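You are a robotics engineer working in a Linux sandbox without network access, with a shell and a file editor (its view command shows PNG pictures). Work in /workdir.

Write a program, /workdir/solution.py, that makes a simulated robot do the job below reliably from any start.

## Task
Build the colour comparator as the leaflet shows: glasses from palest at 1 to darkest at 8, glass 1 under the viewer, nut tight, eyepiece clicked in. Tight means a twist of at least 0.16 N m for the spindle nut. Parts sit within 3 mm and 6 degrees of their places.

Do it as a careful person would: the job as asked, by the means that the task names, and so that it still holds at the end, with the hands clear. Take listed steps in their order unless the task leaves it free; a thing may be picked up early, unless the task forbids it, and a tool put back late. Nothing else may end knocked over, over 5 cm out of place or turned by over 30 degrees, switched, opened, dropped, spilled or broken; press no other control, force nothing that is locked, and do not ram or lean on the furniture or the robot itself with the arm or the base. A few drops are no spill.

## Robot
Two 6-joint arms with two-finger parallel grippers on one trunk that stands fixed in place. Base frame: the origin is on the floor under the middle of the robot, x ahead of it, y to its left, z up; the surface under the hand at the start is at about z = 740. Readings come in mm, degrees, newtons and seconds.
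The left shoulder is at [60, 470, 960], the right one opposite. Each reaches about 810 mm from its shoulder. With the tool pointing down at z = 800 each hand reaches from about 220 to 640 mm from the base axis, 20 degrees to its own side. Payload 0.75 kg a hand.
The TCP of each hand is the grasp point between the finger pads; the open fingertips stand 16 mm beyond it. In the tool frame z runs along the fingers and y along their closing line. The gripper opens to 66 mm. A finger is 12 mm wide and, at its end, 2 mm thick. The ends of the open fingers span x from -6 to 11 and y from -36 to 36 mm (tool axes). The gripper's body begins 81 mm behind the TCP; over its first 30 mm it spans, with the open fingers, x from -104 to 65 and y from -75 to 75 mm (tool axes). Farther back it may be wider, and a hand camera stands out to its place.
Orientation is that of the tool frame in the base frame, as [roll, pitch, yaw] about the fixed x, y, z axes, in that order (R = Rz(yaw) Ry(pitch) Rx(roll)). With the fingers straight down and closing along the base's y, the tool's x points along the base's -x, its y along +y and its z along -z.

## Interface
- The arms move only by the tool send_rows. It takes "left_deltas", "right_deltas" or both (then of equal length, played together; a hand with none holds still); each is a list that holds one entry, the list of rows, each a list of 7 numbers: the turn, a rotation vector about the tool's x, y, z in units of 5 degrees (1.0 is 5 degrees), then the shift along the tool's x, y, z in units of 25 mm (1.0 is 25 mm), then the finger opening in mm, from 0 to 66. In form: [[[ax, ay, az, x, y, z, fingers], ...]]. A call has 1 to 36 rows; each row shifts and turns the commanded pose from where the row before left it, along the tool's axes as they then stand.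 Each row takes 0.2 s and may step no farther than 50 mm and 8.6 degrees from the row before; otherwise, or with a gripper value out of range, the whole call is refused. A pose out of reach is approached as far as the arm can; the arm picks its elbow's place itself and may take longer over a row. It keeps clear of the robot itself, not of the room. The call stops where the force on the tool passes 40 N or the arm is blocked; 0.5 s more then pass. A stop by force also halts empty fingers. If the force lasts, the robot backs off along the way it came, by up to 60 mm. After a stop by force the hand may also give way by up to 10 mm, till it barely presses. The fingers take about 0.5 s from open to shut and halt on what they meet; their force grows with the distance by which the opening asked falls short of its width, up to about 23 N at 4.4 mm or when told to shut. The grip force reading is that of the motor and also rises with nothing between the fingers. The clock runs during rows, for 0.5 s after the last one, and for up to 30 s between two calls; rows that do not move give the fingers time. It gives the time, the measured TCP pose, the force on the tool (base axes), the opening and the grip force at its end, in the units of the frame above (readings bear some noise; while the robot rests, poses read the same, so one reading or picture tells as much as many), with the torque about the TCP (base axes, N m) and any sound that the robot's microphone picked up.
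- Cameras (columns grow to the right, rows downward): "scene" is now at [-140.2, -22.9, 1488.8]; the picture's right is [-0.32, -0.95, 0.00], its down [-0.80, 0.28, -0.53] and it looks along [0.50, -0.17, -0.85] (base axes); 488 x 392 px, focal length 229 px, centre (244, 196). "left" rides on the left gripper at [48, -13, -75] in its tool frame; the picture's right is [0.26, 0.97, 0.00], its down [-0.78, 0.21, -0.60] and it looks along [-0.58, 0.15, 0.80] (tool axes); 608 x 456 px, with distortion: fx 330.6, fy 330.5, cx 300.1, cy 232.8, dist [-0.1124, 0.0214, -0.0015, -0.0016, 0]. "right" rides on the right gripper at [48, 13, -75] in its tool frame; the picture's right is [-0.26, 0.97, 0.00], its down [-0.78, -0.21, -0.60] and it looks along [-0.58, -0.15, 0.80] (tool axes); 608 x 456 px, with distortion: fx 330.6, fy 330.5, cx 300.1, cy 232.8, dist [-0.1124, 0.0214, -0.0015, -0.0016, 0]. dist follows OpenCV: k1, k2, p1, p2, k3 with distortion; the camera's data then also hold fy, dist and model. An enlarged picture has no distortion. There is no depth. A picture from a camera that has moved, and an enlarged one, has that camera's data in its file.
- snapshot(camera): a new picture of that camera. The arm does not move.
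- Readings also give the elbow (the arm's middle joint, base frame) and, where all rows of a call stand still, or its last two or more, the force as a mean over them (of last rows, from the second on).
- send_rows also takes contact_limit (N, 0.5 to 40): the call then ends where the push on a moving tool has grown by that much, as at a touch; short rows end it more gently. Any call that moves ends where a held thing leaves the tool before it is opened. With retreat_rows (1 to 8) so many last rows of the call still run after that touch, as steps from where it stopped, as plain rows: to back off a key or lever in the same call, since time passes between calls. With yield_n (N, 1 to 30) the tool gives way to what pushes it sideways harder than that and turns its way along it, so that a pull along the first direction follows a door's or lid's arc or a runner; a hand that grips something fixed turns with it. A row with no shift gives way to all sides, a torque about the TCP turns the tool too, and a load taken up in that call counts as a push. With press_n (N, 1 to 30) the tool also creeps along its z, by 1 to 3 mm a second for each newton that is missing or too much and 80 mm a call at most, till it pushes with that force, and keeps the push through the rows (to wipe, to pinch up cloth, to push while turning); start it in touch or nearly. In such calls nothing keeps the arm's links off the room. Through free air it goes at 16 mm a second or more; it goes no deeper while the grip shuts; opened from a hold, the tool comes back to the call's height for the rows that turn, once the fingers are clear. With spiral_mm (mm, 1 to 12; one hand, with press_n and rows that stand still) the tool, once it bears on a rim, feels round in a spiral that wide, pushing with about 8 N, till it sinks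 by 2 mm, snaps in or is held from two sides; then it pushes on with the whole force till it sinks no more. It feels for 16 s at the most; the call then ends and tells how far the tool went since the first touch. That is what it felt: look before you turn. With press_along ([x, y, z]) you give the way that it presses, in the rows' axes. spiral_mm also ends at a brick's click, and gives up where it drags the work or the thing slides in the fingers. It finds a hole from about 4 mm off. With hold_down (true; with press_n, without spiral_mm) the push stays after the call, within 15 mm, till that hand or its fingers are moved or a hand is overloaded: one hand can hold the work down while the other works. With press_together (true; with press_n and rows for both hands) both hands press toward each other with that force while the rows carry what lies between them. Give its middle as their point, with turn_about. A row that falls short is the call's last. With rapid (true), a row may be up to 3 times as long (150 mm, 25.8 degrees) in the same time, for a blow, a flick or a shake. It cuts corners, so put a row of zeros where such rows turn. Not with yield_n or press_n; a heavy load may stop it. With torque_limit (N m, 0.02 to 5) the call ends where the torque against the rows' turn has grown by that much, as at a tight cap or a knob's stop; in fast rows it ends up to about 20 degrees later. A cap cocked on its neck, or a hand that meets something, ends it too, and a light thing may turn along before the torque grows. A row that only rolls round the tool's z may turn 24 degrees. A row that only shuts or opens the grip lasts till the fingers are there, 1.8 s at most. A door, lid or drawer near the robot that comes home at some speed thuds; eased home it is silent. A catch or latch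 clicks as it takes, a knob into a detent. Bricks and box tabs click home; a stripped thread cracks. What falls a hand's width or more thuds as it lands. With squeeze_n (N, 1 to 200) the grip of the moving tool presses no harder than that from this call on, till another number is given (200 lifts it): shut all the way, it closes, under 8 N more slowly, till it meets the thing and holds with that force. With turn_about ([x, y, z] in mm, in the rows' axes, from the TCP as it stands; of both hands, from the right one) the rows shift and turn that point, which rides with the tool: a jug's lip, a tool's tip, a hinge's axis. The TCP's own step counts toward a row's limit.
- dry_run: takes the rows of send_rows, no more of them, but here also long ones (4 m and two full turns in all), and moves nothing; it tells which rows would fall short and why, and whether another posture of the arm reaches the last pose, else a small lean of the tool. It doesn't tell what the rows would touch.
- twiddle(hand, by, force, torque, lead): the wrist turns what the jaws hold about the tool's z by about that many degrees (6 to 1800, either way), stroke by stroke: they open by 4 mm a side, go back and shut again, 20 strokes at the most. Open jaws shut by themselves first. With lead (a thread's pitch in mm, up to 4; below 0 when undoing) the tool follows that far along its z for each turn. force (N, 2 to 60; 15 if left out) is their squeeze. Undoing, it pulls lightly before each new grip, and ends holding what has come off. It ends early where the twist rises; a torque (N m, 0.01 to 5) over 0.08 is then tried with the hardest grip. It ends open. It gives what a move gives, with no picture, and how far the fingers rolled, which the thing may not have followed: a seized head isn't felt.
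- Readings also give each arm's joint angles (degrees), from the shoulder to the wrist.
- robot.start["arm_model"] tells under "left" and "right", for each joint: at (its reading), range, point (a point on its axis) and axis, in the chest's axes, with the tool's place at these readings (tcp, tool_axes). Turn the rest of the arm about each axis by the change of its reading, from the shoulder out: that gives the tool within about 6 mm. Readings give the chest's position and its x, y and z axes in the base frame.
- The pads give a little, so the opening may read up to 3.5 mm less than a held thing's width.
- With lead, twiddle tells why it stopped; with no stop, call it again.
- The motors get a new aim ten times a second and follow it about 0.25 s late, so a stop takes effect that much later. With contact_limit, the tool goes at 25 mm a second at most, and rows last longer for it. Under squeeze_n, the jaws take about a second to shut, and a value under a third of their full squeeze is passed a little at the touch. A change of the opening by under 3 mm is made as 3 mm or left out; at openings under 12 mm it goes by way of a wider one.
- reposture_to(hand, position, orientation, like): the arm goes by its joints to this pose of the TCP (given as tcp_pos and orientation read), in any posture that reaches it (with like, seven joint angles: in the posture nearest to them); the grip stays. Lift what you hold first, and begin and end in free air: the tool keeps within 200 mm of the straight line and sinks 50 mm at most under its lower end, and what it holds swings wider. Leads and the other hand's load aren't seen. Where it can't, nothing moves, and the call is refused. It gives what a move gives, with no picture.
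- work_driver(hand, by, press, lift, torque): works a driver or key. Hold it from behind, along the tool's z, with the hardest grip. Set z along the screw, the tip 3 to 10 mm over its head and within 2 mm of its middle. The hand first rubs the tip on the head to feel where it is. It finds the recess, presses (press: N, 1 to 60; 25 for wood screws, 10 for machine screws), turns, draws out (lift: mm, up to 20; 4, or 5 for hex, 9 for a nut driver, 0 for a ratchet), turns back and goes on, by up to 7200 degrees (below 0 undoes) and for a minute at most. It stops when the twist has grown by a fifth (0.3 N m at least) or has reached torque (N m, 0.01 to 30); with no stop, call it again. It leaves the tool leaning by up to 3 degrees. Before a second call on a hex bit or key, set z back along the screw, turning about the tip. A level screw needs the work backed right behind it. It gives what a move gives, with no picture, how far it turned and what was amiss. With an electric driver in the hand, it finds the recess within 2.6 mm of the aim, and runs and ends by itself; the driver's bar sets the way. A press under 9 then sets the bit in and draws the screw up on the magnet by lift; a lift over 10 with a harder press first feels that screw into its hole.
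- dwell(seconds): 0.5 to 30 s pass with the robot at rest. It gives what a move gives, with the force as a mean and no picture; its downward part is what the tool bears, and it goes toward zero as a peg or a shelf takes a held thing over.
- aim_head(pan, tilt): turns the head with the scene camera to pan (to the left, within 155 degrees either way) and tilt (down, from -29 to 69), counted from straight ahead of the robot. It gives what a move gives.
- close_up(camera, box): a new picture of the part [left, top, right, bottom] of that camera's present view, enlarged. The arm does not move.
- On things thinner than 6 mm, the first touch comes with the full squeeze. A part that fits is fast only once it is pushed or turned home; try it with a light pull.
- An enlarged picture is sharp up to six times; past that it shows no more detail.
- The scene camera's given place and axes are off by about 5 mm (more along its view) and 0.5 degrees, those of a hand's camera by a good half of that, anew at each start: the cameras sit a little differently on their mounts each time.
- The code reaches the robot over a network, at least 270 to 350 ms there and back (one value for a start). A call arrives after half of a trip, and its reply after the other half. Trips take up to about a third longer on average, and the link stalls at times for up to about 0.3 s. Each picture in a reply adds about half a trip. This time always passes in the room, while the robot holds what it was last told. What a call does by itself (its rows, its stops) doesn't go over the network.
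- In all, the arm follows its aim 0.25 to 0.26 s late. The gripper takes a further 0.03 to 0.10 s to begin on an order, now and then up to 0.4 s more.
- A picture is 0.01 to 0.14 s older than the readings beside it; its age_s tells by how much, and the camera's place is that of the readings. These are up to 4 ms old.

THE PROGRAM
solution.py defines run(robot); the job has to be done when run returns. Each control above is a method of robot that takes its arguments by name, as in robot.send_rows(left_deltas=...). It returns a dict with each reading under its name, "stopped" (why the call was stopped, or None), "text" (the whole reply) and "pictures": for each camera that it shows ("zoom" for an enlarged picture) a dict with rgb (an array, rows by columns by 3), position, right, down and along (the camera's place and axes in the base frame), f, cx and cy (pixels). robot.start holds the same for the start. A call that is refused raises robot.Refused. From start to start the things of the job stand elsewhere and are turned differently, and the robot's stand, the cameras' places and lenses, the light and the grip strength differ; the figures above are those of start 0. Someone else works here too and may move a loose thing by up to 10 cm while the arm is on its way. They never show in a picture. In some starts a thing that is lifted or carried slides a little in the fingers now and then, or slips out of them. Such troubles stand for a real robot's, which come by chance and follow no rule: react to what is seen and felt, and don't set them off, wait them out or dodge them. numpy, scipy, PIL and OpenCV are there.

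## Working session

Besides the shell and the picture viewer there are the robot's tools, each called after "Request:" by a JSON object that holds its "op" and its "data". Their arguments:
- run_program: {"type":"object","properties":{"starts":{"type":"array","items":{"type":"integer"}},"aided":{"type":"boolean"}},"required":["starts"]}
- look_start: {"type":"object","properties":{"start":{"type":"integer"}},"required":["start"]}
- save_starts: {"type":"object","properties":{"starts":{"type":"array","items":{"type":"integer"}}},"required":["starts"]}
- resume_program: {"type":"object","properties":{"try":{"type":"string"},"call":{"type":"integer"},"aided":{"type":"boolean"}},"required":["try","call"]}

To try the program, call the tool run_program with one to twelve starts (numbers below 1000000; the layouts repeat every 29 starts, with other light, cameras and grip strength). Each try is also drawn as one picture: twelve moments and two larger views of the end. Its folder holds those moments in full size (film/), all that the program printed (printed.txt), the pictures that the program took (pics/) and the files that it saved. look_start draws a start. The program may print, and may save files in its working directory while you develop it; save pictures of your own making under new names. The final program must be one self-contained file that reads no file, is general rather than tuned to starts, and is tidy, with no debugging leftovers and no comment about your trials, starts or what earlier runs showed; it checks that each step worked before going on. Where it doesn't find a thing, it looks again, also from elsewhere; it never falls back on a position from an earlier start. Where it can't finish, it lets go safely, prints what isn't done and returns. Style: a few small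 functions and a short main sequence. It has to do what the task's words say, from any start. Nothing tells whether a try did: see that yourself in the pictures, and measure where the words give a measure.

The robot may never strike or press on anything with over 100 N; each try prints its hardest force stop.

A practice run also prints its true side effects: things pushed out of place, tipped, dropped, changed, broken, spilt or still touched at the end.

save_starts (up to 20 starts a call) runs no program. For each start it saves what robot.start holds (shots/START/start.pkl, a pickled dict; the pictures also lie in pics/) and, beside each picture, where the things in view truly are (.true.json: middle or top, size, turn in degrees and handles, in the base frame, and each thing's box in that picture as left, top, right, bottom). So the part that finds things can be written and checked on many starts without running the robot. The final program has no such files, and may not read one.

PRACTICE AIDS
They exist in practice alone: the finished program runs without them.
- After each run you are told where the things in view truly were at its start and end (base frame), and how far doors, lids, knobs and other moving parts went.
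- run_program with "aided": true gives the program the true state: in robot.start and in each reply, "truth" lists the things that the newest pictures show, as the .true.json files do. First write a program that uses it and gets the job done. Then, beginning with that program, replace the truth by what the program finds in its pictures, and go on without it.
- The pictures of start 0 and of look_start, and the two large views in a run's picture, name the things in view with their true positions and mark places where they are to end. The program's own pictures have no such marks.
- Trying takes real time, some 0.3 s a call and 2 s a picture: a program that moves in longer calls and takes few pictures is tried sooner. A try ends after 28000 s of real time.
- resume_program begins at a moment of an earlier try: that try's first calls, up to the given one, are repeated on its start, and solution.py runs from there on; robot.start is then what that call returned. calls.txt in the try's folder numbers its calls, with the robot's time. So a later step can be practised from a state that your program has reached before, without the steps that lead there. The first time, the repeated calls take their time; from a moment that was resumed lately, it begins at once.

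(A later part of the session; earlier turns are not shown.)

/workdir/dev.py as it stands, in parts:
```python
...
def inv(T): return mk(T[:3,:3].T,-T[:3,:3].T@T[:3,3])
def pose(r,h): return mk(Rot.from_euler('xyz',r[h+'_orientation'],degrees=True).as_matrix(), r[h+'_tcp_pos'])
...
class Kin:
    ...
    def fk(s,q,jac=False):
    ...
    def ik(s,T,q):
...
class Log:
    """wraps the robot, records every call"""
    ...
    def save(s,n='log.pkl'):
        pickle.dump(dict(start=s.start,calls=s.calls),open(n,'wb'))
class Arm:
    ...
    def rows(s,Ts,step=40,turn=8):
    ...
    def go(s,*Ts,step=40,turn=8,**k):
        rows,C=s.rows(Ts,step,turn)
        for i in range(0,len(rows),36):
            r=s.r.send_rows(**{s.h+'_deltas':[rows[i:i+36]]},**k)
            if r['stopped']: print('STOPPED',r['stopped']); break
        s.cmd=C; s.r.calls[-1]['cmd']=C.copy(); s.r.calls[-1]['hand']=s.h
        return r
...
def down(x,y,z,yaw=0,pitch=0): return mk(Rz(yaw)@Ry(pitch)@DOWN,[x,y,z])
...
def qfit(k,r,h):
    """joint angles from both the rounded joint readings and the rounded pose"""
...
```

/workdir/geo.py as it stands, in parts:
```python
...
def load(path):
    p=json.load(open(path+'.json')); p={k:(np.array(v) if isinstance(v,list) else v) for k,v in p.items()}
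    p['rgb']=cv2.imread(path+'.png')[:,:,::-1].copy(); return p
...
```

```bash
cd /workdir; cat > an_j3.py <<'EOF'
from dev import *
import sys,glob
D=pickle.load(open(sorted(glob.glob('runs/*'))[-1]+'/log.pkl','rb'))
K={h:Kin(D['start'],h) for h in ('left','right')}
for i,c in enumerate(D['calls']):
    r=c['reply']; o=[]
    for h in K:
        q=qfit(K[h],r,h); o.append(' '.join('%5.2f'%v for v in K[h].ik(c['cmds'][h],q)-q))
    if i<46 or i>=69 and i<81: print('%2d %-5s %-5s'%(i,c['note'],c['name'][:5]),' | '.join(o), (c['cmds']['right'][:3,3]-r['right_tcp_pos']).round(1))
EOF
python3 an_j3.py
```

```text
 0 None  send_ -0.35 -0.50  0.37  0.01 -0.15 -0.45 | -0.03 -0.12  1.12 -0.19 -0.76  0.04 [-2.7 -2.7 -4.4]
 1 fast  send_ -0.06 -1.20 -0.35 -0.47 -0.16  0.15 |  0.12 -1.15 -0.43 -0.75 -0.29  0.34 [ 4.1  1.  11. ]
 2 fast  send_  0.13  1.08  0.35  0.02  0.24  0.25 |  0.19  1.10  0.02 -0.18  0.41  0.52 [-2.6 -0.8 -7.9]
 3 fast  dwell  0.08  0.83  0.29 -0.09 -0.21  0.17 |  0.17  0.88 -0.01 -0.27  0.22  0.35 [-1.5 -0.5 -6.2]
 4 fast  dwell  0.05  0.80  0.31 -0.08 -0.28  0.16 |  0.14  0.87 -0.08 -0.26  0.23  0.34 [-1.2 -0.5 -5.8]
 5 fast  send_  0.03  0.78  0.30 -0.08 -0.29  0.16 |  0.13  0.84 -0.07 -0.25  0.21  0.34 [-1.1 -0.4 -5.7]
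 6 slow  send_ -0.16 -1.28 -0.15 -0.36 -0.56 -0.04 | -0.03 -1.27 -0.67 -0.56 -0.08  0.15 [ 5.   0.9 12.9]
 7 slow  send_  0.12  0.79  0.23 -0.15  0.13  0.26 |  0.10  0.67  0.37 -0.17  0.19  0.24 [-3.  -1.7 -6.5]
 8 slow  dwell  0.12  0.67  0.22 -0.16  0.03  0.26 |  0.09  0.67  0.29 -0.18  0.22  0.24 [-2.6 -1.6 -6.1]
 9 creep send_  0.07  0.83  0.12 -0.07  0.13  0.34 |  0.11  0.66  0.34 -0.29  0.04  0.33 [-2.3 -1.6 -6.3]
10 creep send_  0.11  0.61  0.13 -0.10 -0.09  0.22 |  0.18  0.80  0.05 -0.18  0.16  0.44 [-1.9 -0.4 -5.8]
11 creep send_  0.14  0.71  0.18 -0.40  0.11  0.34 |  0.11  0.68  0.03 -0.37  0.01  0.54 [-0.5 -0.8 -4.9]
12 fast  send_ -0.00  0.68  0.73  0.04  0.04  0.06 |  0.31  0.90  0.10 -0.26  0.02  0.61 [-2.4 -0.1 -6.4]
13 fast  send_ -0.07 -1.30 -0.04 -0.49 -0.37 -0.07 |  0.28 -1.02 -0.82 -0.69 -0.21  0.33 [ 5.8  3.5 10.9]
14 fast  dwell -0.04 -1.20 -0.06 -0.37 -0.17 -0.05 |  0.30 -0.99 -0.78 -0.67 -0.16  0.33 [ 5.3  3.4 10.5]
15 fast  dwell -0.06 -1.13 -0.00 -0.35 -0.18 -0.06 |  0.32 -0.90 -0.70 -0.67 -0.09  0.33 [4.5 3.1 9.5]
16 fast  send_ -0.05 -1.11  0.02 -0.37 -0.17 -0.06 |  0.32 -0.87 -0.67 -0.66 -0.09  0.33 [4.3 3.  9.1]
17 slow  send_  0.08  0.88  0.37 -0.09  0.24  0.35 |  0.40  1.23 -0.31  0.02  0.50  0.63 [-2.9  1.4 -6.8]
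18 slow  send_ -0.18 -1.32 -0.29 -0.30 -0.48  0.03 | -0.06 -1.18 -0.67 -0.55 -0.08  0.05 [ 5.8  1.4 11.3]
19 slow  dwell -0.18 -1.18 -0.27 -0.29 -0.26  0.03 | -0.06 -1.18 -0.57 -0.50 -0.05  0.04 [ 5.1  0.9 11. ]
20 creep send_ -0.22 -1.20 -0.21 -0.28 -0.17 -0.06 | -0.09 -1.27 -0.13 -0.57 -0.31 -0.06 [ 4.1 -0.3  9.5]
21 creep send_ -0.13 -1.32 -0.12 -0.39 -0.21 -0.15 |  0.01 -1.30 -0.19 -0.57 -0.18  0.04 [ 3.5  0.4 10.1]
22 creep send_ -0.16 -1.14 -0.09 -0.47  0.00  0.06 |  0.00 -1.37 -0.28 -0.56 -0.26  0.24 [ 4.3  0.7 11. ]
23 creep send_ -0.43 -0.65 -0.09 -1.09  0.17  0.31 | -0.19 -1.12  0.41 -0.99 -0.33  0.78 [-0.1 -3.7  4. ]
24 fast  send_ -0.16 -0.85 -0.61 -1.23 -0.26  0.18 |  0.06 -1.10 -0.58 -1.48 -0.22  0.75 [ 5.4 -3.9  8.9]
25 fast  send_  0.35  1.06 -0.02 -1.09  0.13  1.00 |  0.25  0.49  0.44 -1.09 -0.03  0.85 [-3.6 -1.6 -4.4]
26 fast  dwell  0.22  0.89  0.00 -0.99  0.02  0.70 |  0.23  0.47  0.40 -1.08 -0.05  0.77 [-3.2 -1.7 -4.1]
27 fast  dwell  0.21  0.88 -0.05 -1.00 -0.04  0.70 |  0.22  0.39  0.33 -1.10 -0.03  0.77 [-2.7 -1.8 -3.4]
28 fast  send_  0.17  0.87 -0.06 -0.98 -0.04  0.69 |  0.21  0.39  0.30 -1.11 -0.04  0.77 [-2.5 -1.9 -3.3]
29 slow  send_  0.13 -0.72 -0.68 -1.10 -0.24  0.61 | -0.18 -0.94 -0.62 -1.21 -0.15  0.38 [ 5.2 -4.5  8.2]
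30 slow  send_  0.32  0.96 -0.08 -0.93  0.47  0.89 |  0.13  0.56 -0.01 -1.01  0.45  0.96 [-2.4 -2.  -2.8]
31 slow  dwell  0.31  0.93 -0.12 -0.93  0.45  0.89 |  0.13  0.56 -0.08 -1.01  0.48  0.96 [-2.1 -2.  -2.5]
32 creep send_  0.38  0.78 -0.07 -1.20  0.38  1.10 |  0.18  0.54 -0.03 -1.40  0.45  1.06 [-2.2 -2.8 -2.7]
33 creep send_  0.04  0.91  0.01 -1.01  0.23  0.79 |  0.20  0.45 -0.01 -1.32  0.45  1.16 [-2.3 -2.7 -2.2]
34 creep send_ -0.02  0.71  0.07 -0.92  0.23  0.79 |  0.16  0.35  0.11 -1.21  0.36  1.16 [-2.6 -2.5 -2.3]
35 fast  send_  0.18  0.78  0.10 -0.90  0.23  0.79 |  0.10  0.51  0.33 -1.30  0.06  0.98 [-3.6 -3.1 -3.6]
36 fast  send_ -0.55 -1.13 -0.69 -1.12 -0.16 -0.12 | -0.31 -1.23 -0.69 -1.31 -0.23  0.27 [ 7.  -5.5  8.9]
37 fast  dwell -0.47 -0.90 -0.61 -1.11  0.11 -0.00 | -0.19 -1.12 -0.63 -1.30 -0.16  0.37 [ 6.3 -4.8  8.1]
38 fast  dwell -0.46 -0.82 -0.56 -1.10  0.16 -0.00 | -0.19 -1.09 -0.49 -1.30 -0.15  0.37 [ 5.3 -4.7  7.4]
39 fast  send_ -0.45 -0.82 -0.51 -1.10  0.15  0.00 | -0.18 -1.03 -0.49 -1.29 -0.12  0.38 [ 5.  -4.6  7.2]
40 slow  send_  0.10  0.76 -0.01 -0.93  0.74  0.90 | -0.07  0.55  0.40 -1.08  0.28  0.68 [-4.9 -3.2 -3.8]
41 slow  send_ -0.23 -1.10 -0.57 -1.01 -0.06  0.19 | -0.05 -1.22 -0.61 -1.30  0.04  0.66 [ 5.6 -4.   8.5]
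42 slow  dwell -0.17 -1.10 -0.44 -1.00 -0.02  0.20 | -0.06 -1.14 -0.52 -1.30  0.05  0.66 [ 4.8 -4.   7.8]
43 creep send_ -0.00 -1.20 -0.49 -1.19 -0.13  1.00 |  0.06 -1.26 -0.49 -1.40 -0.04  0.67 [ 5.1 -3.8  8.3]
44 creep send_  0.03 -0.91 -0.59 -1.14  0.12  0.97 |  0.06 -1.02 -0.51 -1.49  0.16  0.96 [ 4.1 -3.8  7.3]
45 creep send_ -0.02 -1.08 -0.58 -1.25  0.06  0.87 |  0.17 -1.07 -0.51 -1.58  0.06  0.88 [ 4.6 -3.6  7.6]
69 creep send_  0.14 -1.31  0.32 -0.06  0.21  0.36 |  0.17 -1.45  0.36 -0.39  0.21  0.24 [-1.1 -0.7  8.5]
70 fast  send_ -0.18 -1.01 -0.98 -0.48  0.22 -0.26 | -0.09 -1.36 -0.15 -0.66 -0.56  0.05 [ 4.4 -0.3 11.1]
71 fast  send_  0.12  0.87  0.20 -0.07  0.52  0.46 |  0.20  0.51  0.84 -0.27 -0.05  0.63 [-4.7 -2.3 -7.6]
72 fast  dwell  0.11  0.77  0.13 -0.30  0.41  0.33 |  0.10  0.47  0.72 -0.27 -0.06  0.53 [-3.7 -2.5 -6.7]
73 fast  dwell  0.11  0.77  0.04 -0.37  0.34  0.26 |  0.08  0.47  0.61 -0.27 -0.08  0.52 [-3.  -2.3 -6.2]
74 fast  send_  0.11  0.73  0.03 -0.37  0.33  0.26 |  0.08  0.43  0.61 -0.27 -0.09  0.52 [-2.8 -2.2 -6. ]
75 slow  send_ -0.03 -1.51 -0.37 -0.51 -0.29  0.03 |  0.14 -1.28 -0.16 -0.64 -0.27  0.33 [ 2.6  0.7 10.5]
76 slow  send_  0.21  0.69  0.36 -0.19  0.15  0.34 |  0.22  0.79  0.12 -0.47  0.12  0.33 [-1.7 -0.9 -6.2]
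77 slow  dwell  0.20  0.59  0.34 -0.19  0.13  0.34 |  0.22  0.76  0.12 -0.47  0.06  0.33 [-1.5 -0.8 -5.9]
78 creep send_  0.21  0.73  0.41 -0.09  0.23  0.35 |  0.14  0.85  0.13 -0.38  0.14  0.33 [-1.7 -1.3 -6.6]
79 creep send_  0.19  0.61  0.46 -0.10  0.04  0.15 |  0.10  0.71  0.19 -0.44 -0.10  0.34 [-0.9 -1.4 -5.9]
80 creep send_  0.18  0.44  0.47 -0.16 -0.11  0.25 |  0.13  0.84  0.13 -0.36  0.05  0.44 [-1.4 -1.2 -6.4]
```

```bash
cd /workdir
cat > solution.py <<'EOF'
import sys; sys.path.insert(0,'/workdir')
from dev import *
def run(robot):
    R=Log(robot); L=Arm(R,'left'); A=Arm(R,'right'); rng=np.random.default_rng(int(robot.start['left_tcp_pos'][0]*10))
    def both(TL,TR,extra=0):
        a,Ca=L.rows(TL); b,Cb=A.rows(TR); n=max(len(a),len(b))+extra; z=[0,0,0,0,0,0,66]
        R.send_rows(left_deltas=[a+[z]*(n-len(a))],right_deltas=[b+[z]*(n-len(b))]); L.cmd=Ca; A.cmd=Cb
    try:
        both([down(330,470,1000)],[down(330,-470,1000)])
        R.aim_head(pan=0,tilt=50)
        R.note='survey'
        r=R.snapshot(camera='scene')
        for t in (128,203):
            for l in (50,145,240,335):
                R.close_up(camera='scene',box=[l,t,l+98,t+78])
        base=[t for t in r['truth'] if t['name']=='comparator base'][0]; B=np.array(base['centre'])
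        R.note='view'
        for a in (L,A):
            sh=np.array([60,470*(1 if a.h=='left' else -1),960]); n=0; poses=[]
            M=inv(pose(R.start,a.h))[:3,:3]@np.array(R.start['pictures'][a.h]['along'])
            for i in range(4000):
                T=down(rng.uniform(280,570),B[1]+rng.uniform(-250,250),rng.uniform(885,960),rng.uniform(-130,130),rng.uniform(-25,10)*(rng.random()<.6))
                w=T[:3,3]-200*T[:3,2]
                if np.linalg.norm(w-sh)>590 or np.linalg.norm(w-sh)<300: continue
                d=B-(T@[48,0,-75,1])[:3]; dist=np.linalg.norm(d); c=T[:3,:3]@np.array([-.42,0,.907])
                if d@c/dist<np.cos(np.radians(17)) or dist>330: continue
                q=a.k.ik(T,a.k.ik(down(*T[:3,3]),a.q))
                if abs(q[5])>160 or abs(q[3])>80 or q[2]<20: continue
                poses.append((q[5],T))
                if len(poses)==7: break
            for _,T in sorted(poses,key=lambda t:t[0]):
                a.go(T,T); R.snapshot(camera=a.h)
            if poses:
                R.note='play'; q=a.k.ik(a.cmd,a.q)
                for sg in (1,-1):
                    a.go(a.k.fk(q+sg*np.array([1.5,-2,0,2,2,2])),a.k.fk(q),a.k.fk(q),step=8,turn=1); R.snapshot(camera=a.h)
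                R.note='view'
            a.go(down(330,sh[1],1000))
    finally:
        R.save()
EOF
```

```text
(no output)
```

Request:
{"op": "run_program", "data": {"starts": [0,1,2,3,4,5,6,7,8,9,10,11], "aided": true}}

```text
start 0: the program ran to its end; ended at 62 s after 49 calls; force stops 0; side effects: none; picture: runs/008_start0/film.png
truly, at the start (base frame, mm): comparator base middle [475.0, -150.0, 792.0], turned -91.0 degrees; daylight filter middle [561.0, -309.0, 746.0], turned -147.0 degrees; colour wheel middle [576.0, 189.0, 750.0], turned -11.0 degrees; white glass standard middle [420.0, 84.0, 747.0], turned -101.0 degrees; cream glass standard middle [395.0, 131.0, 747.0], turned 144.0 degrees; yellow glass standard middle [347.0, 207.0, 747.0], turned 98.0 degrees; gold glass standard middle [548.0, 89.0, 747.0], turned -7.0 degrees; orange glass standard middle [311.0, 265.0, 747.0], turned -155.0 degrees; red glass standard middle [423.0, 31.0, 747.0], turned 32.0 degrees; brown glass standard middle [340.0, -21.0, 747.0], turned -164.0 degrees; black glass standard middle [413.0, 264.0, 747.0], turned -106.0 degrees; wheel cover middle [515.0, -495.0, 748.0], turned 86.0 degrees; sample cell middle [319.0, -115.0, 777.0], turned 134.0 degrees; light shield middle [533.0, -390.0, 775.0], turned 163.0 degrees; prism viewer middle [358.0, -400.0, 753.0], turned 91.0 degrees; spindle nut middle [350.0, -236.0, 748.0], turned -151.0 degrees
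truly, at the end (base frame, mm): comparator base middle [475.0, -150.0, 792.0], turned -91.0 degrees; daylight filter middle [561.0, -309.0, 746.0], turned -147.0 degrees; colour wheel middle [576.0, 189.0, 750.0], turned -11.0 degrees; white glass standard middle [420.0, 84.0, 747.0], turned -101.0 degrees; yellow glass standard middle [347.0, 207.0, 747.0], turned 98.0 degrees; gold glass standard middle [548.0, 89.0, 747.0], turned -7.0 degrees; orange glass standard middle [311.0, 265.0, 747.0], turned -155.0 degrees; red glass standard middle [423.0, 31.0, 747.0], turned 32.0 degrees; brown glass standard middle [340.0, -21.0, 747.0], turned -164.0 degrees; wheel cover middle [515.0, -495.0, 748.0], turned 86.0 degrees; sample cell middle [319.0, -115.0, 777.0], turned 134.0 degrees; light shield middle [533.0, -390.0, 775.0], turned 163.0 degrees; prism viewer middle [358.0, -400.0, 753.0], turned 91.0 degrees; spindle nut middle [350.0, -236.0, 748.0], turned -151.0 degrees; eyepiece middle [398.0, -523.0, 754.0], turned -110.0 degrees

start 1: the program ran to its end; ended at 60 s after 49 calls; force stops 0; side effects: none; picture: runs/008_start1/film.png
truly, at the start (base frame, mm): comparator base middle [444.0, 11.0, 792.0], turned 89.0 degrees; daylight filter middle [440.0, -152.0, 746.0], turned 25.0 degrees; colour wheel middle [527.0, 246.0, 750.0], turned -175.0 degrees; cream glass standard middle [372.0, 164.0, 747.0], turned -149.0 degrees; yellow glass standard middle [312.0, 360.0, 747.0], turned -99.0 degrees; orange glass standard middle [271.0, 254.0, 747.0], turned -15.0 degrees; red glass standard middle [284.0, 428.0, 747.0], turned 145.0 degrees; brown glass standard middle [409.0, 284.0, 747.0], turned -82.0 degrees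; black glass standard middle [392.0, 354.0, 747.0], turned -176.0 degrees; wheel cover middle [507.0, -302.0, 748.0], turned 127.0 degrees; sample cell middle [286.0, 38.0, 777.0], turned 94.0 degrees; light shield middle [556.0, -156.0, 775.0], turned 128.0 degrees; prism viewer middle [318.0, -224.0, 753.0], turned 13.0 degrees; spindle nut middle [265.0, -117.0, 748.0], turned -99.0 degrees; eyepiece middle [369.0, -350.0, 754.0], turned -111.0 degrees; colour comparator leaflet middle [748.0, -58.0, 873.0], turned -85.0 degrees
truly, at the end (base frame, mm): comparator base middle [444.0, 11.0, 792.0], turned 89.0 degrees; daylight filter middle [440.0, -152.0, 746.0], turned 25.0 degrees; colour wheel middle [527.0, 246.0, 750.0], turned -175.0 degrees; white glass standard middle [258.0, 185.0, 747.0], turned -167.0 degrees; cream glass standard middle [372.0, 164.0, 747.0], turned -149.0 degrees; yellow glass standard middle [312.0, 360.0, 747.0], turned -99.0 degrees; gold glass standard middle [280.0, 132.0, 747.0], turned -156.0 degrees; orange glass standard middle [271.0, 254.0, 747.0], turned -15.0 degrees; red glass standard middle [284.0, 428.0, 747.0], turned 145.0 degrees; wheel cover middle [507.0, -302.0, 748.0], turned 127.0 degrees; sample cell middle [286.0, 38.0, 777.0], turned 94.0 degrees; light shield middle [556.0, -156.0, 775.0], turned 128.0 degrees; prism viewer middle [318.0, -224.0, 753.0], turned 13.0 degrees; spindle nut middle [265.0, -117.0, 748.0], turned -99.0 degrees; eyepiece middle [369.0, -350.0, 754.0], turned -111.0 degrees

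start 2: the program ran to its end; ended at 64 s after 49 calls; force stops 0; side effects: none; picture: runs/008_start2/film.png
truly, at the start (base frame, mm): comparator base middle [539.0, -58.0, 792.0], turned -180.0 degrees; daylight filter middle [364.0, -286.0, 746.0], turned -45.0 degrees; colour wheel middle [649.0, 115.0, 750.0], turned -167.0 degrees; white glass standard middle [533.0, 70.0, 747.0], turned -178.0 degrees; cream glass standard middle [385.0, 157.0, 747.0], turned 167.0 degrees; yellow glass standard middle [291.0, 126.0, 747.0], turned -86.0 degrees; gold glass standard middle [519.0, 253.0, 747.0], turned -133.0 degrees; orange glass standard middle [391.0, 48.0, 747.0], turned 93.0 degrees; red glass standard middle [470.0, 77.0, 747.0], turned -161.0 degrees; brown glass standard middle [511.0, 151.0, 747.0], turned 169.0 degrees; black glass standard middle [403.0, 218.0, 747.0], turned 113.0 degrees; wheel cover middle [559.0, -377.0, 748.0], turned 169.0 degrees; sample cell middle [486.0, -206.0, 777.0], turned 146.0 degrees; light shield middle [436.0, -283.0, 775.0], turned 131.0 degrees; prism viewer middle [334.0, -381.0, 753.0], turned -23.0 degrees; spindle nut middle [336.0, -203.0, 748.0], turned -147.0 degrees
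truly, at the end (base frame, mm): comparator base middle [539.0, -58.0, 792.0], turned -180.0 degrees; daylight filter middle [364.0, -286.0, 746.0], turned -45.0 degrees; colour wheel middle [649.0, 115.0, 750.0], turned -167.0 degrees; white glass standard middle [533.0, 70.0, 747.0], turned -178.0 degrees; cream glass standard middle [385.0, 157.0, 747.0], turned 167.0 degrees; gold glass standard middle [519.0, 253.0, 747.0], turned -133.0 degrees; orange glass standard middle [391.0, 48.0, 747.0], turned 93.0 degrees; red glass standard middle [470.0, 77.0, 747.0], turned -161.0 degrees; brown glass standard middle [511.0, 151.0, 747.0], turned 169.0 degrees; black glass standard middle [403.0, 218.0, 747.0], turned 113.0 degrees; wheel cover middle [559.0, -377.0, 748.0], turned 169.0 degrees; sample cell middle [486.0, -206.0, 777.0], turned 146.0 degrees; light shield middle [436.0, -283.0, 775.0], turned 131.0 degrees; prism viewer middle [334.0, -381.0, 753.0], turned -23.0 degrees; spindle nut middle [336.0, -203.0, 748.0], turned -147.0 degrees; eyepiece middle [307.0, -491.0, 754.0], turned -130.0 degrees

start 3: the program ran to its end; ended at 67 s after 49 calls; force stops 0; side effects: none; picture: runs/008_start3/film.png
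truly, at the start (base frame, mm): comparator base middle [508.0, -32.0, 792.0], turned -106.0 degrees; daylight filter middle [366.0, 119.0, 746.0], turned -74.0 degrees; colour wheel middle [526.0, 234.0, 750.0], turned 94.0 degrees; white glass standard middle [407.0, 186.0, 747.0], turned -178.0 degrees; cream glass standard middle [567.0, 114.0, 747.0], turned -77.0 degrees; yellow glass standard middle [325.0, 242.0, 747.0], turned 32.0 degrees; gold glass standard middle [256.0, 131.0, 747.0], turned 103.0 degrees; orange glass standard middle [297.0, 198.0, 747.0], turned -49.0 degrees; red glass standard middle [333.0, 315.0, 747.0], turned 22.0 degrees; brown glass standard middle [476.0, 374.0, 747.0], turned -106.0 degrees; black glass standard middle [437.0, 305.0, 747.0], turned -171.0 degrees; wheel cover middle [566.0, -344.0, 748.0], turned -98.0 degrees; sample cell middle [491.0, -211.0, 777.0], turned -140.0 degrees; light shield middle [354.0, -205.0, 775.0], turned -100.0 degrees; prism viewer middle [315.0, -455.0, 753.0], turned -115.0 degrees; spindle nut middle [269.0, -29.0, 748.0], turned -73.0 degrees
truly, at the end (base frame, mm): comparator base middle [508.0, -32.0, 792.0], turned -106.0 degrees; daylight filter middle [366.0, 119.0, 746.0], turned -74.0 degrees; colour wheel middle [526.0, 234.0, 750.0], turned 94.0 degrees; white glass standard middle [407.0, 186.0, 747.0], turned -178.0 degrees; cream glass standard middle [567.0, 114.0, 747.0], turned -77.0 degrees; yellow glass standard middle [325.0, 242.0, 747.0], turned 32.0 degrees; gold glass standard middle [256.0, 131.0, 747.0], turned 103.0 degrees; orange glass standard middle [297.0, 198.0, 747.0], turned -49.0 degrees; black glass standard middle [437.0, 305.0, 747.0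], turned -171.0 degrees; wheel cover middle [566.0, -344.0, 748.0], turned -98.0 degrees; sample cell middle [491.0, -211.0, 777.0], turned -140.0 degrees; light shield middle [354.0, -205.0, 775.0], turned -100.0 degrees; prism viewer middle [315.0, -455.0, 753.0], turned -115.0 degrees; spindle nut middle [269.0, -29.0, 748.0], turned -73.0 degrees; eyepiece middle [424.0, -465.0, 754.0], turned 24.0 degrees

start 4: the program ran to its end; ended at 65 s after 49 calls; force stops 0; side effects: none; picture: runs/008_start4/film.png
truly, at the start (base frame, mm): comparator base middle [493.0, -80.0, 792.0], turned -87.0 degrees; daylight filter middle [626.0, 43.0, 746.0], turned -138.0 degrees; colour wheel middle [575.0, 205.0, 750.0], turned -110.0 degrees; white glass standard middle [364.0, 376.0, 747.0], turned 24.0 degrees; cream glass standard middle [358.0, 134.0, 747.0], turned 47.0 degrees; yellow glass standard middle [395.0, 76.0, 747.0], turned -10.0 degrees; gold glass standard middle [391.0, 217.0, 747.0], turned -6.0 degrees; orange glass standard middle [312.0, 307.0, 747.0], turned 132.0 degrees; red glass standard middle [351.0, 16.0, 747.0], turned 123.0 degrees; brown glass standard middle [306.0, -9.0, 747.0], turned -179.0 degrees; black glass standard middle [422.0, 307.0, 747.0], turned 36.0 degrees; wheel cover middle [580.0, -333.0, 748.0], turned -121.0 degrees; sample cell middle [617.0, -219.0, 777.0], turned -171.0 degrees; light shield middle [315.0, -131.0, 775.0], turned 49.0 degrees; prism viewer middle [320.0, -387.0, 753.0], turned -81.0 degrees; spindle nut middle [319.0, -242.0, 748.0], turned 122.0 degrees
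truly, at the end (base frame, mm): comparator base middle [493.0, -80.0, 792.0], turned -87.0 degrees; daylight filter middle [626.0, 43.0, 746.0], turned -138.0 degrees; colour wheel middle [575.0, 205.0, 750.0], turned -110.0 degrees; white glass standard middle [364.0, 376.0, 747.0], turned 24.0 degrees; cream glass standard middle [358.0, 134.0, 747.0], turned 47.0 degrees; yellow glass standard middle [395.0, 76.0, 747.0], turned -10.0 degrees; gold glass standard middle [391.0, 217.0, 747.0], turned -6.0 degrees; orange glass standard middle [312.0, 307.0, 747.0], turned 132.0 degrees; red glass standard middle [351.0, 16.0, 747.0], turned 123.0 degrees; brown glass standard middle [306.0, -9.0, 747.0], turned -179.0 degrees; wheel cover middle [580.0, -333.0, 748.0], turned -121.0 degrees; sample cell middle [617.0, -219.0, 777.0], turned -171.0 degrees; light shield middle [315.0, -131.0, 775.0], turned 49.0 degrees; prism viewer middle [320.0, -387.0, 753.0], turned -81.0 degrees; spindle nut middle [319.0, -242.0, 748.0], turned 122.0 degrees; eyepiece middle [391.0, -242.0, 760.0], turned -71.0 degrees

start 5: the program ran to its end; ended at 65 s after 49 calls; force stops 0; side effects: none; picture: runs/008_start5/film.png
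truly, at the start (base frame, mm): comparator base middle [515.0, -128.0, 792.0], turned -96.0 degrees; daylight filter middle [366.0, -223.0, 746.0], turned 66.0 degrees; colour wheel middle [573.0, 197.0, 750.0], turned -158.0 degrees; white glass standard middle [391.0, 281.0, 747.0], turned 130.0 degrees; cream glass standard middle [500.0, 17.0, 747.0], turned -80.0 degrees; yellow glass standard middle [364.0, 115.0, 747.0], turned 1.0 degrees; gold glass standard middle [375.0, 30.0, 747.0], turned -83.0 degrees; orange glass standard middle [396.0, -28.0, 747.0], turned 33.0 degrees; red glass standard middle [605.0, 12.0, 747.0], turned -146.0 degrees; brown glass standard middle [470.0, 57.0, 747.0], turned -119.0 degrees; black glass standard middle [464.0, 108.0, 747.0], turned 12.0 degrees; wheel cover middle [523.0, -356.0, 748.0], turned 1.0 degrees; sample cell middle [381.0, -282.0, 777.0], turned 107.0 degrees; light shield middle [642.0, -204.0, 775.0], turned 29.0 degrees; prism viewer middle [375.0, -523.0, 753.0], turned -101.0 degrees; spindle nut middle [351.0, -111.0, 748.0], turned -73.0 degrees
truly, at the end (base frame, mm): comparator base middle [515.0, -128.0, 792.0], turned -96.0 degrees; daylight filter middle [366.0, -223.0, 746.0], turned 66.0 degrees; colour wheel middle [573.0, 197.0, 750.0], turned -158.0 degrees; cream glass standard middle [500.0, 17.0, 747.0], turned -80.0 degrees; gold glass standard middle [375.0, 30.0, 747.0], turned -83.0 degrees; orange glass standard middle [396.0, -28.0, 747.0], turned 33.0 degrees; brown glass standard middle [470.0, 57.0, 747.0], turned -119.0 degrees; black glass standard middle [464.0, 108.0, 747.0], turned 12.0 degrees; wheel cover middle [523.0, -356.0, 748.0], turned 1.0 degrees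; sample cell middle [381.0, -282.0, 777.0], turned 107.0 degrees; light shield middle [642.0, -204.0, 775.0], turned 29.0 degrees; prism viewer middle [375.0, -523.0, 753.0], turned -101.0 degrees; spindle nut middle [351.0, -111.0, 748.0], turned -73.0 degrees; eyepiece middle [517.0, -501.0, 754.0], turned 170.0 degrees

start 6: the program ran to its end; ended at 65 s after 49 calls; force stops 0; side effects: none; picture: runs/008_start6/film.png
truly, at the start (base frame, mm): comparator base middle [485.0, -90.0, 792.0], turned -90.0 degrees; daylight filter middle [334.0, 35.0, 746.0], turned -131.0 degrees; colour wheel middle [447.0, 161.0, 750.0], turned -6.0 degrees; cream glass standard middle [502.0, 69.0, 747.0], turned 70.0 degrees; yellow glass standard middle [316.0, -86.0, 747.0], turned 46.0 degrees; gold glass standard middle [628.0, 112.0, 747.0], turned 50.0 degrees; orange glass standard middle [431.0, 47.0, 747.0], turned -43.0 degrees; red glass standard middle [354.0, 278.0, 747.0], turned -7.0 degrees; brown glass standard middle [595.0, -23.0, 747.0], turned 65.0 degrees; black glass standard middle [383.0, -133.0, 747.0], turned -20.0 degrees; wheel cover middle [606.0, -290.0, 748.0], turned 169.0 degrees; sample cell middle [535.0, -497.0, 777.0], turned -113.0 degrees; light shield middle [459.0, -343.0, 775.0], turned 106.0 degrees; prism viewer middle [346.0, -378.0, 753.0], turned 93.0 degrees; spindle nut middle [362.0, -70.0, 748.0], turned -99.0 degrees; eyepiece middle [443.0, -429.0, 754.0], turned 120.0 degrees
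truly, at the end (base frame, mm): comparator base middle [485.0, -90.0, 792.0], turned -90.0 degrees; daylight filter middle [334.0, 35.0, 746.0], turned -131.0 degrees; colour wheel middle [447.0, 161.0, 750.0], turned -6.0 degrees; cream glass standard middle [502.0, 69.0, 747.0], turned 70.0 degrees; yellow glass standard middle [316.0, -86.0, 747.0], turned 46.0 degrees; gold glass standard middle [628.0, 112.0, 747.0], turned 50.0 degrees; orange glass standard middle [431.0, 47.0, 747.0], turned -43.0 degrees; red glass standard middle [354.0, 278.0, 747.0], turned -7.0 degrees; brown glass standard middle [595.0, -23.0, 747.0], turned 65.0 degrees; black glass standard middle [383.0, -133.0, 747.0], turned -20.0 degrees; wheel cover middle [606.0, -290.0, 748.0], turned 169.0 degrees; sample cell middle [535.0, -497.0, 777.0], turned -113.0 degrees; light shield middle [459.0, -343.0, 775.0], turned 106.0 degrees; prism viewer middle [346.0, -378.0, 753.0], turned 93.0 degrees; spindle nut middle [362.0, -70.0, 748.0], turned -99.0 degrees; eyepiece middle [443.0, -429.0, 754.0], turned 120.0 degrees

start 7: the program ran to its end; ended at 62 s after 49 calls; force stops 0; side effects: none; picture: runs/008_start7/film.png
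truly, at the start (base frame, mm): comparator base middle [470.0, -50.0, 792.0], turned -83.0 degrees; daylight filter middle [418.0, 142.0, 746.0], turned 102.0 degrees; colour wheel middle [551.0, 270.0, 750.0], turned -119.0 degrees; white glass standard middle [350.0, 422.0, 747.0], turned -70.0 degrees; cream glass standard middle [416.0, 272.0, 747.0], turned -150.0 degrees; yellow glass standard middle [316.0, 71.0, 747.0], turned 87.0 degrees; gold glass standard middle [333.0, 295.0, 747.0], turned -53.0 degrees; orange glass standard middle [412.0, 360.0, 747.0], turned -153.0 degrees; red glass standard middle [605.0, -80.0, 747.0], turned 56.0 degrees; brown glass standard middle [357.0, 164.0, 747.0], turned -104.0 degrees; black glass standard middle [604.0, 50.0, 747.0], turned -93.0 degrees; wheel cover middle [608.0, -309.0, 748.0], turned -146.0 degrees; sample cell middle [430.0, -316.0, 777.0], turned -70.0 degrees; light shield middle [301.0, -38.0, 775.0], turned -126.0 degrees; prism viewer middle [339.0, -455.0, 753.0], turned 97.0 degrees; spindle nut middle [383.0, -263.0, 748.0], turned -168.0 degrees
truly, at the end (base frame, mm): comparator base middle [470.0, -50.0, 792.0], turned -83.0 degrees; daylight filter middle [418.0, 142.0, 746.0], turned 102.0 degrees; colour wheel middle [551.0, 270.0, 750.0], turned -119.0 degrees; white glass standard middle [350.0, 422.0, 747.0], turned -70.0 degrees; cream glass standard middle [416.0, 272.0, 747.0], turned -150.0 degrees; yellow glass standard middle [316.0, 71.0, 747.0], turned 87.0 degrees; gold glass standard middle [333.0, 295.0, 747.0], turned -53.0 degrees; orange glass standard middle [412.0, 360.0, 747.0], turned -153.0 degrees; red glass standard middle [605.0, -80.0, 747.0],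 turned 56.0 degrees; brown glass standard middle [357.0, 164.0, 747.0], turned -104.0 degrees; black glass standard middle [604.0, 50.0, 747.0], turned -93.0 degrees; wheel cover middle [608.0, -309.0, 748.0], turned -146.0 degrees; sample cell middle [430.0, -316.0, 777.0], turned -70.0 degrees; light shield middle [301.0, -38.0, 775.0], turned -126.0 degrees; prism viewer middle [339.0, -455.0, 753.0], turned 97.0 degrees; spindle nut middle [383.0, -263.0, 748.0], turned -168.0 degrees

start 8: the program ran to its end; ended at 55 s after 39 calls; force stops 0; side effects: none; picture: runs/008_start8/film.png
truly, at the start (base frame, mm): comparator base middle [538.0, -190.0, 792.0], turned -177.0 degrees; daylight filter middle [424.0, -424.0, 746.0], turned 171.0 degrees; colour wheel middle [643.0, 95.0, 750.0], turned 9.0 degrees; white glass standard middle [568.0, -45.0, 747.0], turned 81.0 degrees; cream glass standard middle [515.0, -31.0, 747.0], turned -114.0 degrees; yellow glass standard middle [506.0, 14.0, 747.0], turned -126.0 degrees; gold glass standard middle [578.0, 304.0, 747.0], turned -160.0 degrees; orange glass standard middle [346.0, 254.0, 747.0], turned 91.0 degrees; red glass standard middle [386.0, 121.0, 747.0], turned -163.0 degrees; brown glass standard middle [437.0, 39.0, 747.0], turned -3.0 degrees; black glass standard middle [555.0, 230.0, 747.0], turned -74.0 degrees; wheel cover middle [576.0, -387.0, 748.0], turned -145.0 degrees; sample cell middle [348.0, -451.0, 777.0], turned 107.0 degrees; light shield middle [356.0, -80.0, 775.0], turned 97.0 degrees; prism viewer middle [343.0, -352.0, 753.0], turned 77.0 degrees; spindle nut middle [339.0, -137.0, 748.0], turned -160.0 degrees
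truly, at the end (base frame, mm): comparator base middle [538.0, -190.0, 792.0], turned -177.0 degrees; daylight filter middle [424.0, -424.0, 746.0], turned 171.0 degrees; colour wheel middle [643.0, 95.0, 750.0], turned 9.0 degrees; white glass standard middle [568.0, -45.0, 747.0], turned 81.0 degrees; cream glass standard middle [515.0, -31.0, 747.0], turned -114.0 degrees; yellow glass standard middle [506.0, 14.0, 747.0], turned -126.0 degrees; wheel cover middle [576.0, -387.0, 748.0], turned -145.0 degrees; sample cell middle [348.0, -451.0, 777.0], turned 107.0 degrees; light shield middle [356.0, -80.0, 775.0], turned 97.0 degrees; prism viewer middle [343.0, -352.0, 753.0], turned 77.0 degrees; spindle nut middle [339.0, -137.0, 748.0], turned -160.0 degrees; eyepiece middle [424.0, -300.0, 754.0], turned -175.0 degrees

start 9: the program ran to its end; ended at 60 s after 49 calls; force stops 0; side effects: none; picture: runs/008_start9/film.png
truly, at the start (base frame, mm): comparator base middle [557.0, 50.0, 792.0], turned 106.0 degrees; daylight filter middle [466.0, 230.0, 746.0], turned -156.0 degrees; colour wheel middle [623.0, 346.0, 750.0], turned -177.0 degrees; white glass standard middle [410.0, 403.0, 747.0], turned -118.0 degrees; cream glass standard middle [467.0, 406.0, 747.0], turned 40.0 degrees; yellow glass standard middle [505.0, 343.0, 747.0], turned 63.0 degrees; gold glass standard middle [383.0, 162.0, 747.0], turned 30.0 degrees; orange glass standard middle [384.0, 100.0, 747.0], turned 172.0 degrees; red glass standard middle [347.0, 250.0, 747.0], turned 163.0 degrees; brown glass standard middle [458.0, 319.0, 747.0], turned -31.0 degrees; black glass standard middle [403.0, 212.0, 747.0], turned 32.0 degrees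; wheel cover middle [612.0, -195.0, 748.0], turned 37.0 degrees; sample cell middle [377.0, -307.0, 777.0], turned -101.0 degrees; light shield middle [361.0, 21.0, 775.0], turned -46.0 degrees; prism viewer middle [351.0, -231.0, 753.0], turned -171.0 degrees; spindle nut middle [414.0, -81.0, 748.0], turned 139.0 degrees
truly, at the end (base frame, mm): comparator base middle [557.0, 50.0, 792.0], turned 106.0 degrees; daylight filter middle [466.0, 230.0, 746.0], turned -156.0 degrees; colour wheel middle [623.0, 346.0, 750.0], turned -177.0 degrees; gold glass standard middle [383.0, 162.0, 747.0], turned 30.0 degrees; orange glass standard middle [384.0, 100.0, 747.0], turned 172.0 degrees; black glass standard middle [403.0, 212.0, 747.0], turned 32.0 degrees; wheel cover middle [612.0, -195.0, 748.0], turned 37.0 degrees; sample cell middle [377.0, -307.0, 777.0], turned -101.0 degrees; light shield middle [361.0, 21.0, 775.0], turned -46.0 degrees; prism viewer middle [351.0, -231.0, 753.0], turned -171.0 degrees; spindle nut middle [414.0, -81.0, 748.0], turned 139.0 degrees; eyepiece middle [483.0, -214.0, 754.0], turned -173.0 degrees; blue-capped vial middle [335.0, -845.0, 756.0], turned -86.0 degrees; red-capped vial middle [410.0, -845.0, 756.0], turned -86.0 degrees

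start 10: the program ran to its end; ended at 66 s after 49 calls; force stops 0; side effects: none; picture: runs/008_start10/film.png
truly, at the start (base frame, mm): comparator base middle [521.0, -84.0, 792.0], turned -102.0 degrees; daylight filter middle [414.0, 185.0, 746.0], turned 61.0 degrees; colour wheel middle [604.0, 289.0, 750.0], turned 82.0 degrees; white glass standard middle [410.0, 74.0, 747.0], turned 142.0 degrees; cream glass standard middle [383.0, -115.0, 747.0], turned -155.0 degrees; yellow glass standard middle [472.0, 97.0, 747.0], turned -1.0 degrees; gold glass standard middle [634.0, 68.0, 747.0], turned -9.0 degrees; orange glass standard middle [433.0, 406.0, 747.0], turned -27.0 degrees; brown glass standard middle [412.0, 124.0, 747.0], turned 115.0 degrees; black glass standard middle [661.0, -75.0, 747.0], turned -177.0 degrees; wheel cover middle [564.0, -280.0, 748.0], turned 99.0 degrees; sample cell middle [395.0, -33.0, 777.0], turned 179.0 degrees; light shield middle [686.0, -165.0, 775.0], turned -46.0 degrees; prism viewer middle [447.0, -467.0, 753.0], turned -55.0 degrees; spindle nut middle [462.0, -263.0, 748.0], turned -132.0 degrees; eyepiece middle [596.0, -413.0, 754.0], turned -142.0 degrees
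truly, at the end (base frame, mm): comparator base middle [521.0, -84.0, 792.0], turned -102.0 degrees; daylight filter middle [414.0, 185.0, 746.0], turned 61.0 degrees; colour wheel middle [604.0, 289.0, 750.0], turned 82.0 degrees; white glass standard middle [410.0, 74.0, 747.0], turned 142.0 degrees; cream glass standard middle [383.0, -115.0, 747.0], turned -155.0 degrees; yellow glass standard middle [472.0, 97.0, 747.0], turned -1.0 degrees; gold glass standard middle [634.0, 68.0, 747.0], turned -9.0 degrees; red glass standard middle [509.0, 351.0, 747.0], turned -31.0 degrees; brown glass standard middle [412.0, 124.0, 747.0], turned 115.0 degrees; black glass standard middle [661.0, -75.0, 747.0], turned -177.0 degrees; wheel cover middle [564.0, -280.0, 748.0], turned 99.0 degrees; sample cell middle [395.0, -33.0, 777.0], turned 179.0 degrees; light shield middle [686.0, -165.0, 775.0], turned -46.0 degrees; prism viewer middle [447.0, -467.0, 753.0], turned -55.0 degrees; spindle nut middle [462.0, -263.0, 748.0], turned -132.0 degrees; eyepiece middle [596.0, -413.0, 754.0], turned -142.0 degrees

start 11: the program ran to its end; ended at 62 s after 49 calls; force stops 0; side effects: none; picture: runs/008_start11/film.png
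truly, at the start (base frame, mm): comparator base middle [439.0, 80.0, 792.0], turned 177.0 degrees; daylight filter middle [422.0, 365.0, 746.0], turned -17.0 degrees; colour wheel middle [563.0, 372.0, 750.0], turned -17.0 degrees; white glass standard middle [429.0, 287.0, 747.0], turned 106.0 degrees; cream glass standard middle [365.0, 323.0, 747.0], turned 9.0 degrees; yellow glass standard middle [392.0, 479.0, 747.0], turned 115.0 degrees; gold glass standard middle [411.0, -32.0, 747.0], turned 109.0 degrees; orange glass standard middle [347.0, 188.0, 747.0], turned -115.0 degrees; red glass standard middle [347.0, 279.0, 747.0], turned -155.0 degrees; black glass standard middle [609.0, 173.0, 747.0], turned -145.0 degrees; wheel cover middle [505.0, -161.0, 748.0], turned -30.0 degrees; sample cell middle [487.0, 244.0, 777.0], turned 97.0 degrees; light shield middle [317.0, -127.0, 775.0], turned -19.0 degrees; prism viewer middle [402.0, -338.0, 753.0], turned -23.0 degrees; spindle nut middle [386.0, -96.0, 748.0], turned 36.0 degrees; eyepiece middle [598.0, -293.0, 754.0], turned -147.0 degrees
truly, at the end (base frame, mm): comparator base middle [439.0, 80.0, 792.0], turned 177.0 degrees; daylight filter middle [422.0, 365.0, 746.0], turned -17.0 degrees; colour wheel middle [563.0, 372.0, 750.0], turned -17.0 degrees; white glass standard middle [429.0, 287.0, 747.0], turned 106.0 degrees; cream glass standard middle [365.0, 323.0, 747.0], turned 9.0 degrees; yellow glass standard middle [392.0, 479.0, 747.0], turned 115.0 degrees; gold glass standard middle [411.0, -32.0, 747.0], turned 109.0 degrees; orange glass standard middle [347.0, 188.0, 747.0], turned -115.0 degrees; red glass standard middle [347.0, 279.0, 747.0], turned -155.0 degrees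; brown glass standard middle [636.0, 79.0, 747.0], turned -79.0 degrees; black glass standard middle [609.0, 173.0, 747.0], turned -145.0 degrees; wheel cover middle [505.0, -161.0, 748.0], turned -30.0 degrees; sample cell middle [487.0, 244.0, 777.0], turned 97.0 degrees; light shield middle [317.0, -127.0, 775.0], turned -19.0 degrees; prism viewer middle [402.0, -338.0, 753.0], turned -23.0 degrees; spindle nut middle [386.0, -96.0, 748.0], turned 36.0 degrees
```

```bash
cd /workdir
cat > an_s.py <<'EOF'
from geo import *
def mosaic(D,Z=5):
    cs=[c for c in D['calls'] if c['note']=='survey']; full=cs[0]['reply']['pictures']['scene']
    H,W=full['rgb'].shape[:2]; M=np.zeros((H*Z,W*Z,3),np.uint8)
    for c in cs[1:]:
        p=c['reply']['pictures']['zoom']; k=full['f']*Z/p['f']
        A=np.array([[k,0,full['cx']*Z-.5-k*(p['cx']-.5)],[0,k,full['cy']*Z-.5-k*(p['cy']-.5)]])
        cv2.warpAffine(p['rgb'],A,(W*Z,H*Z),M,cv2.INTER_LINEAR,cv2.BORDER_TRANSPARENT)
    return dict(full,rgb=M,f=full['f']*Z,cx=full['cx']*Z,cy=full['cy']*Z)
if __name__=='__main__':
    out=[]
    for s in (4,10,7):
        D=pickle.load(open(f'runs/008_start{s}/log.pkl','rb')); p=mosaic(D); print(p['f']/5)
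        out.append(p['rgb'][640:1200,250:2165,::-1])
    cv2.imwrite('tmp/m.png',np.vstack(out))
    print([round(pickle.load(open(f'shots/{s}/start.pkl','rb'))['pictures']['scene']['f']) for s in range(20)])
    print([round(pickle.load(open(f'shots/{s}/start.pkl','rb'))['pictures']['left']['f']) for s in range(20)])
EOF
python3 an_s.py; du -sh runs; df -h /workdir | tail -1
```

```text
236.2
211.0
229.9
[229, 232, 183, 223, 236, 196, 242, 230, 194, 189, 211, 190, 189, 191, 228, 249, 193, 188, 207, 223]
[331, 331, 331, 331, 331, 331, 331, 331, 331, 331, 331, 331, 331, 331, 331, 331, 331, 331, 331, 331]
500M	runs
/dev/vda        252G  1.9G   80G   3% /
```

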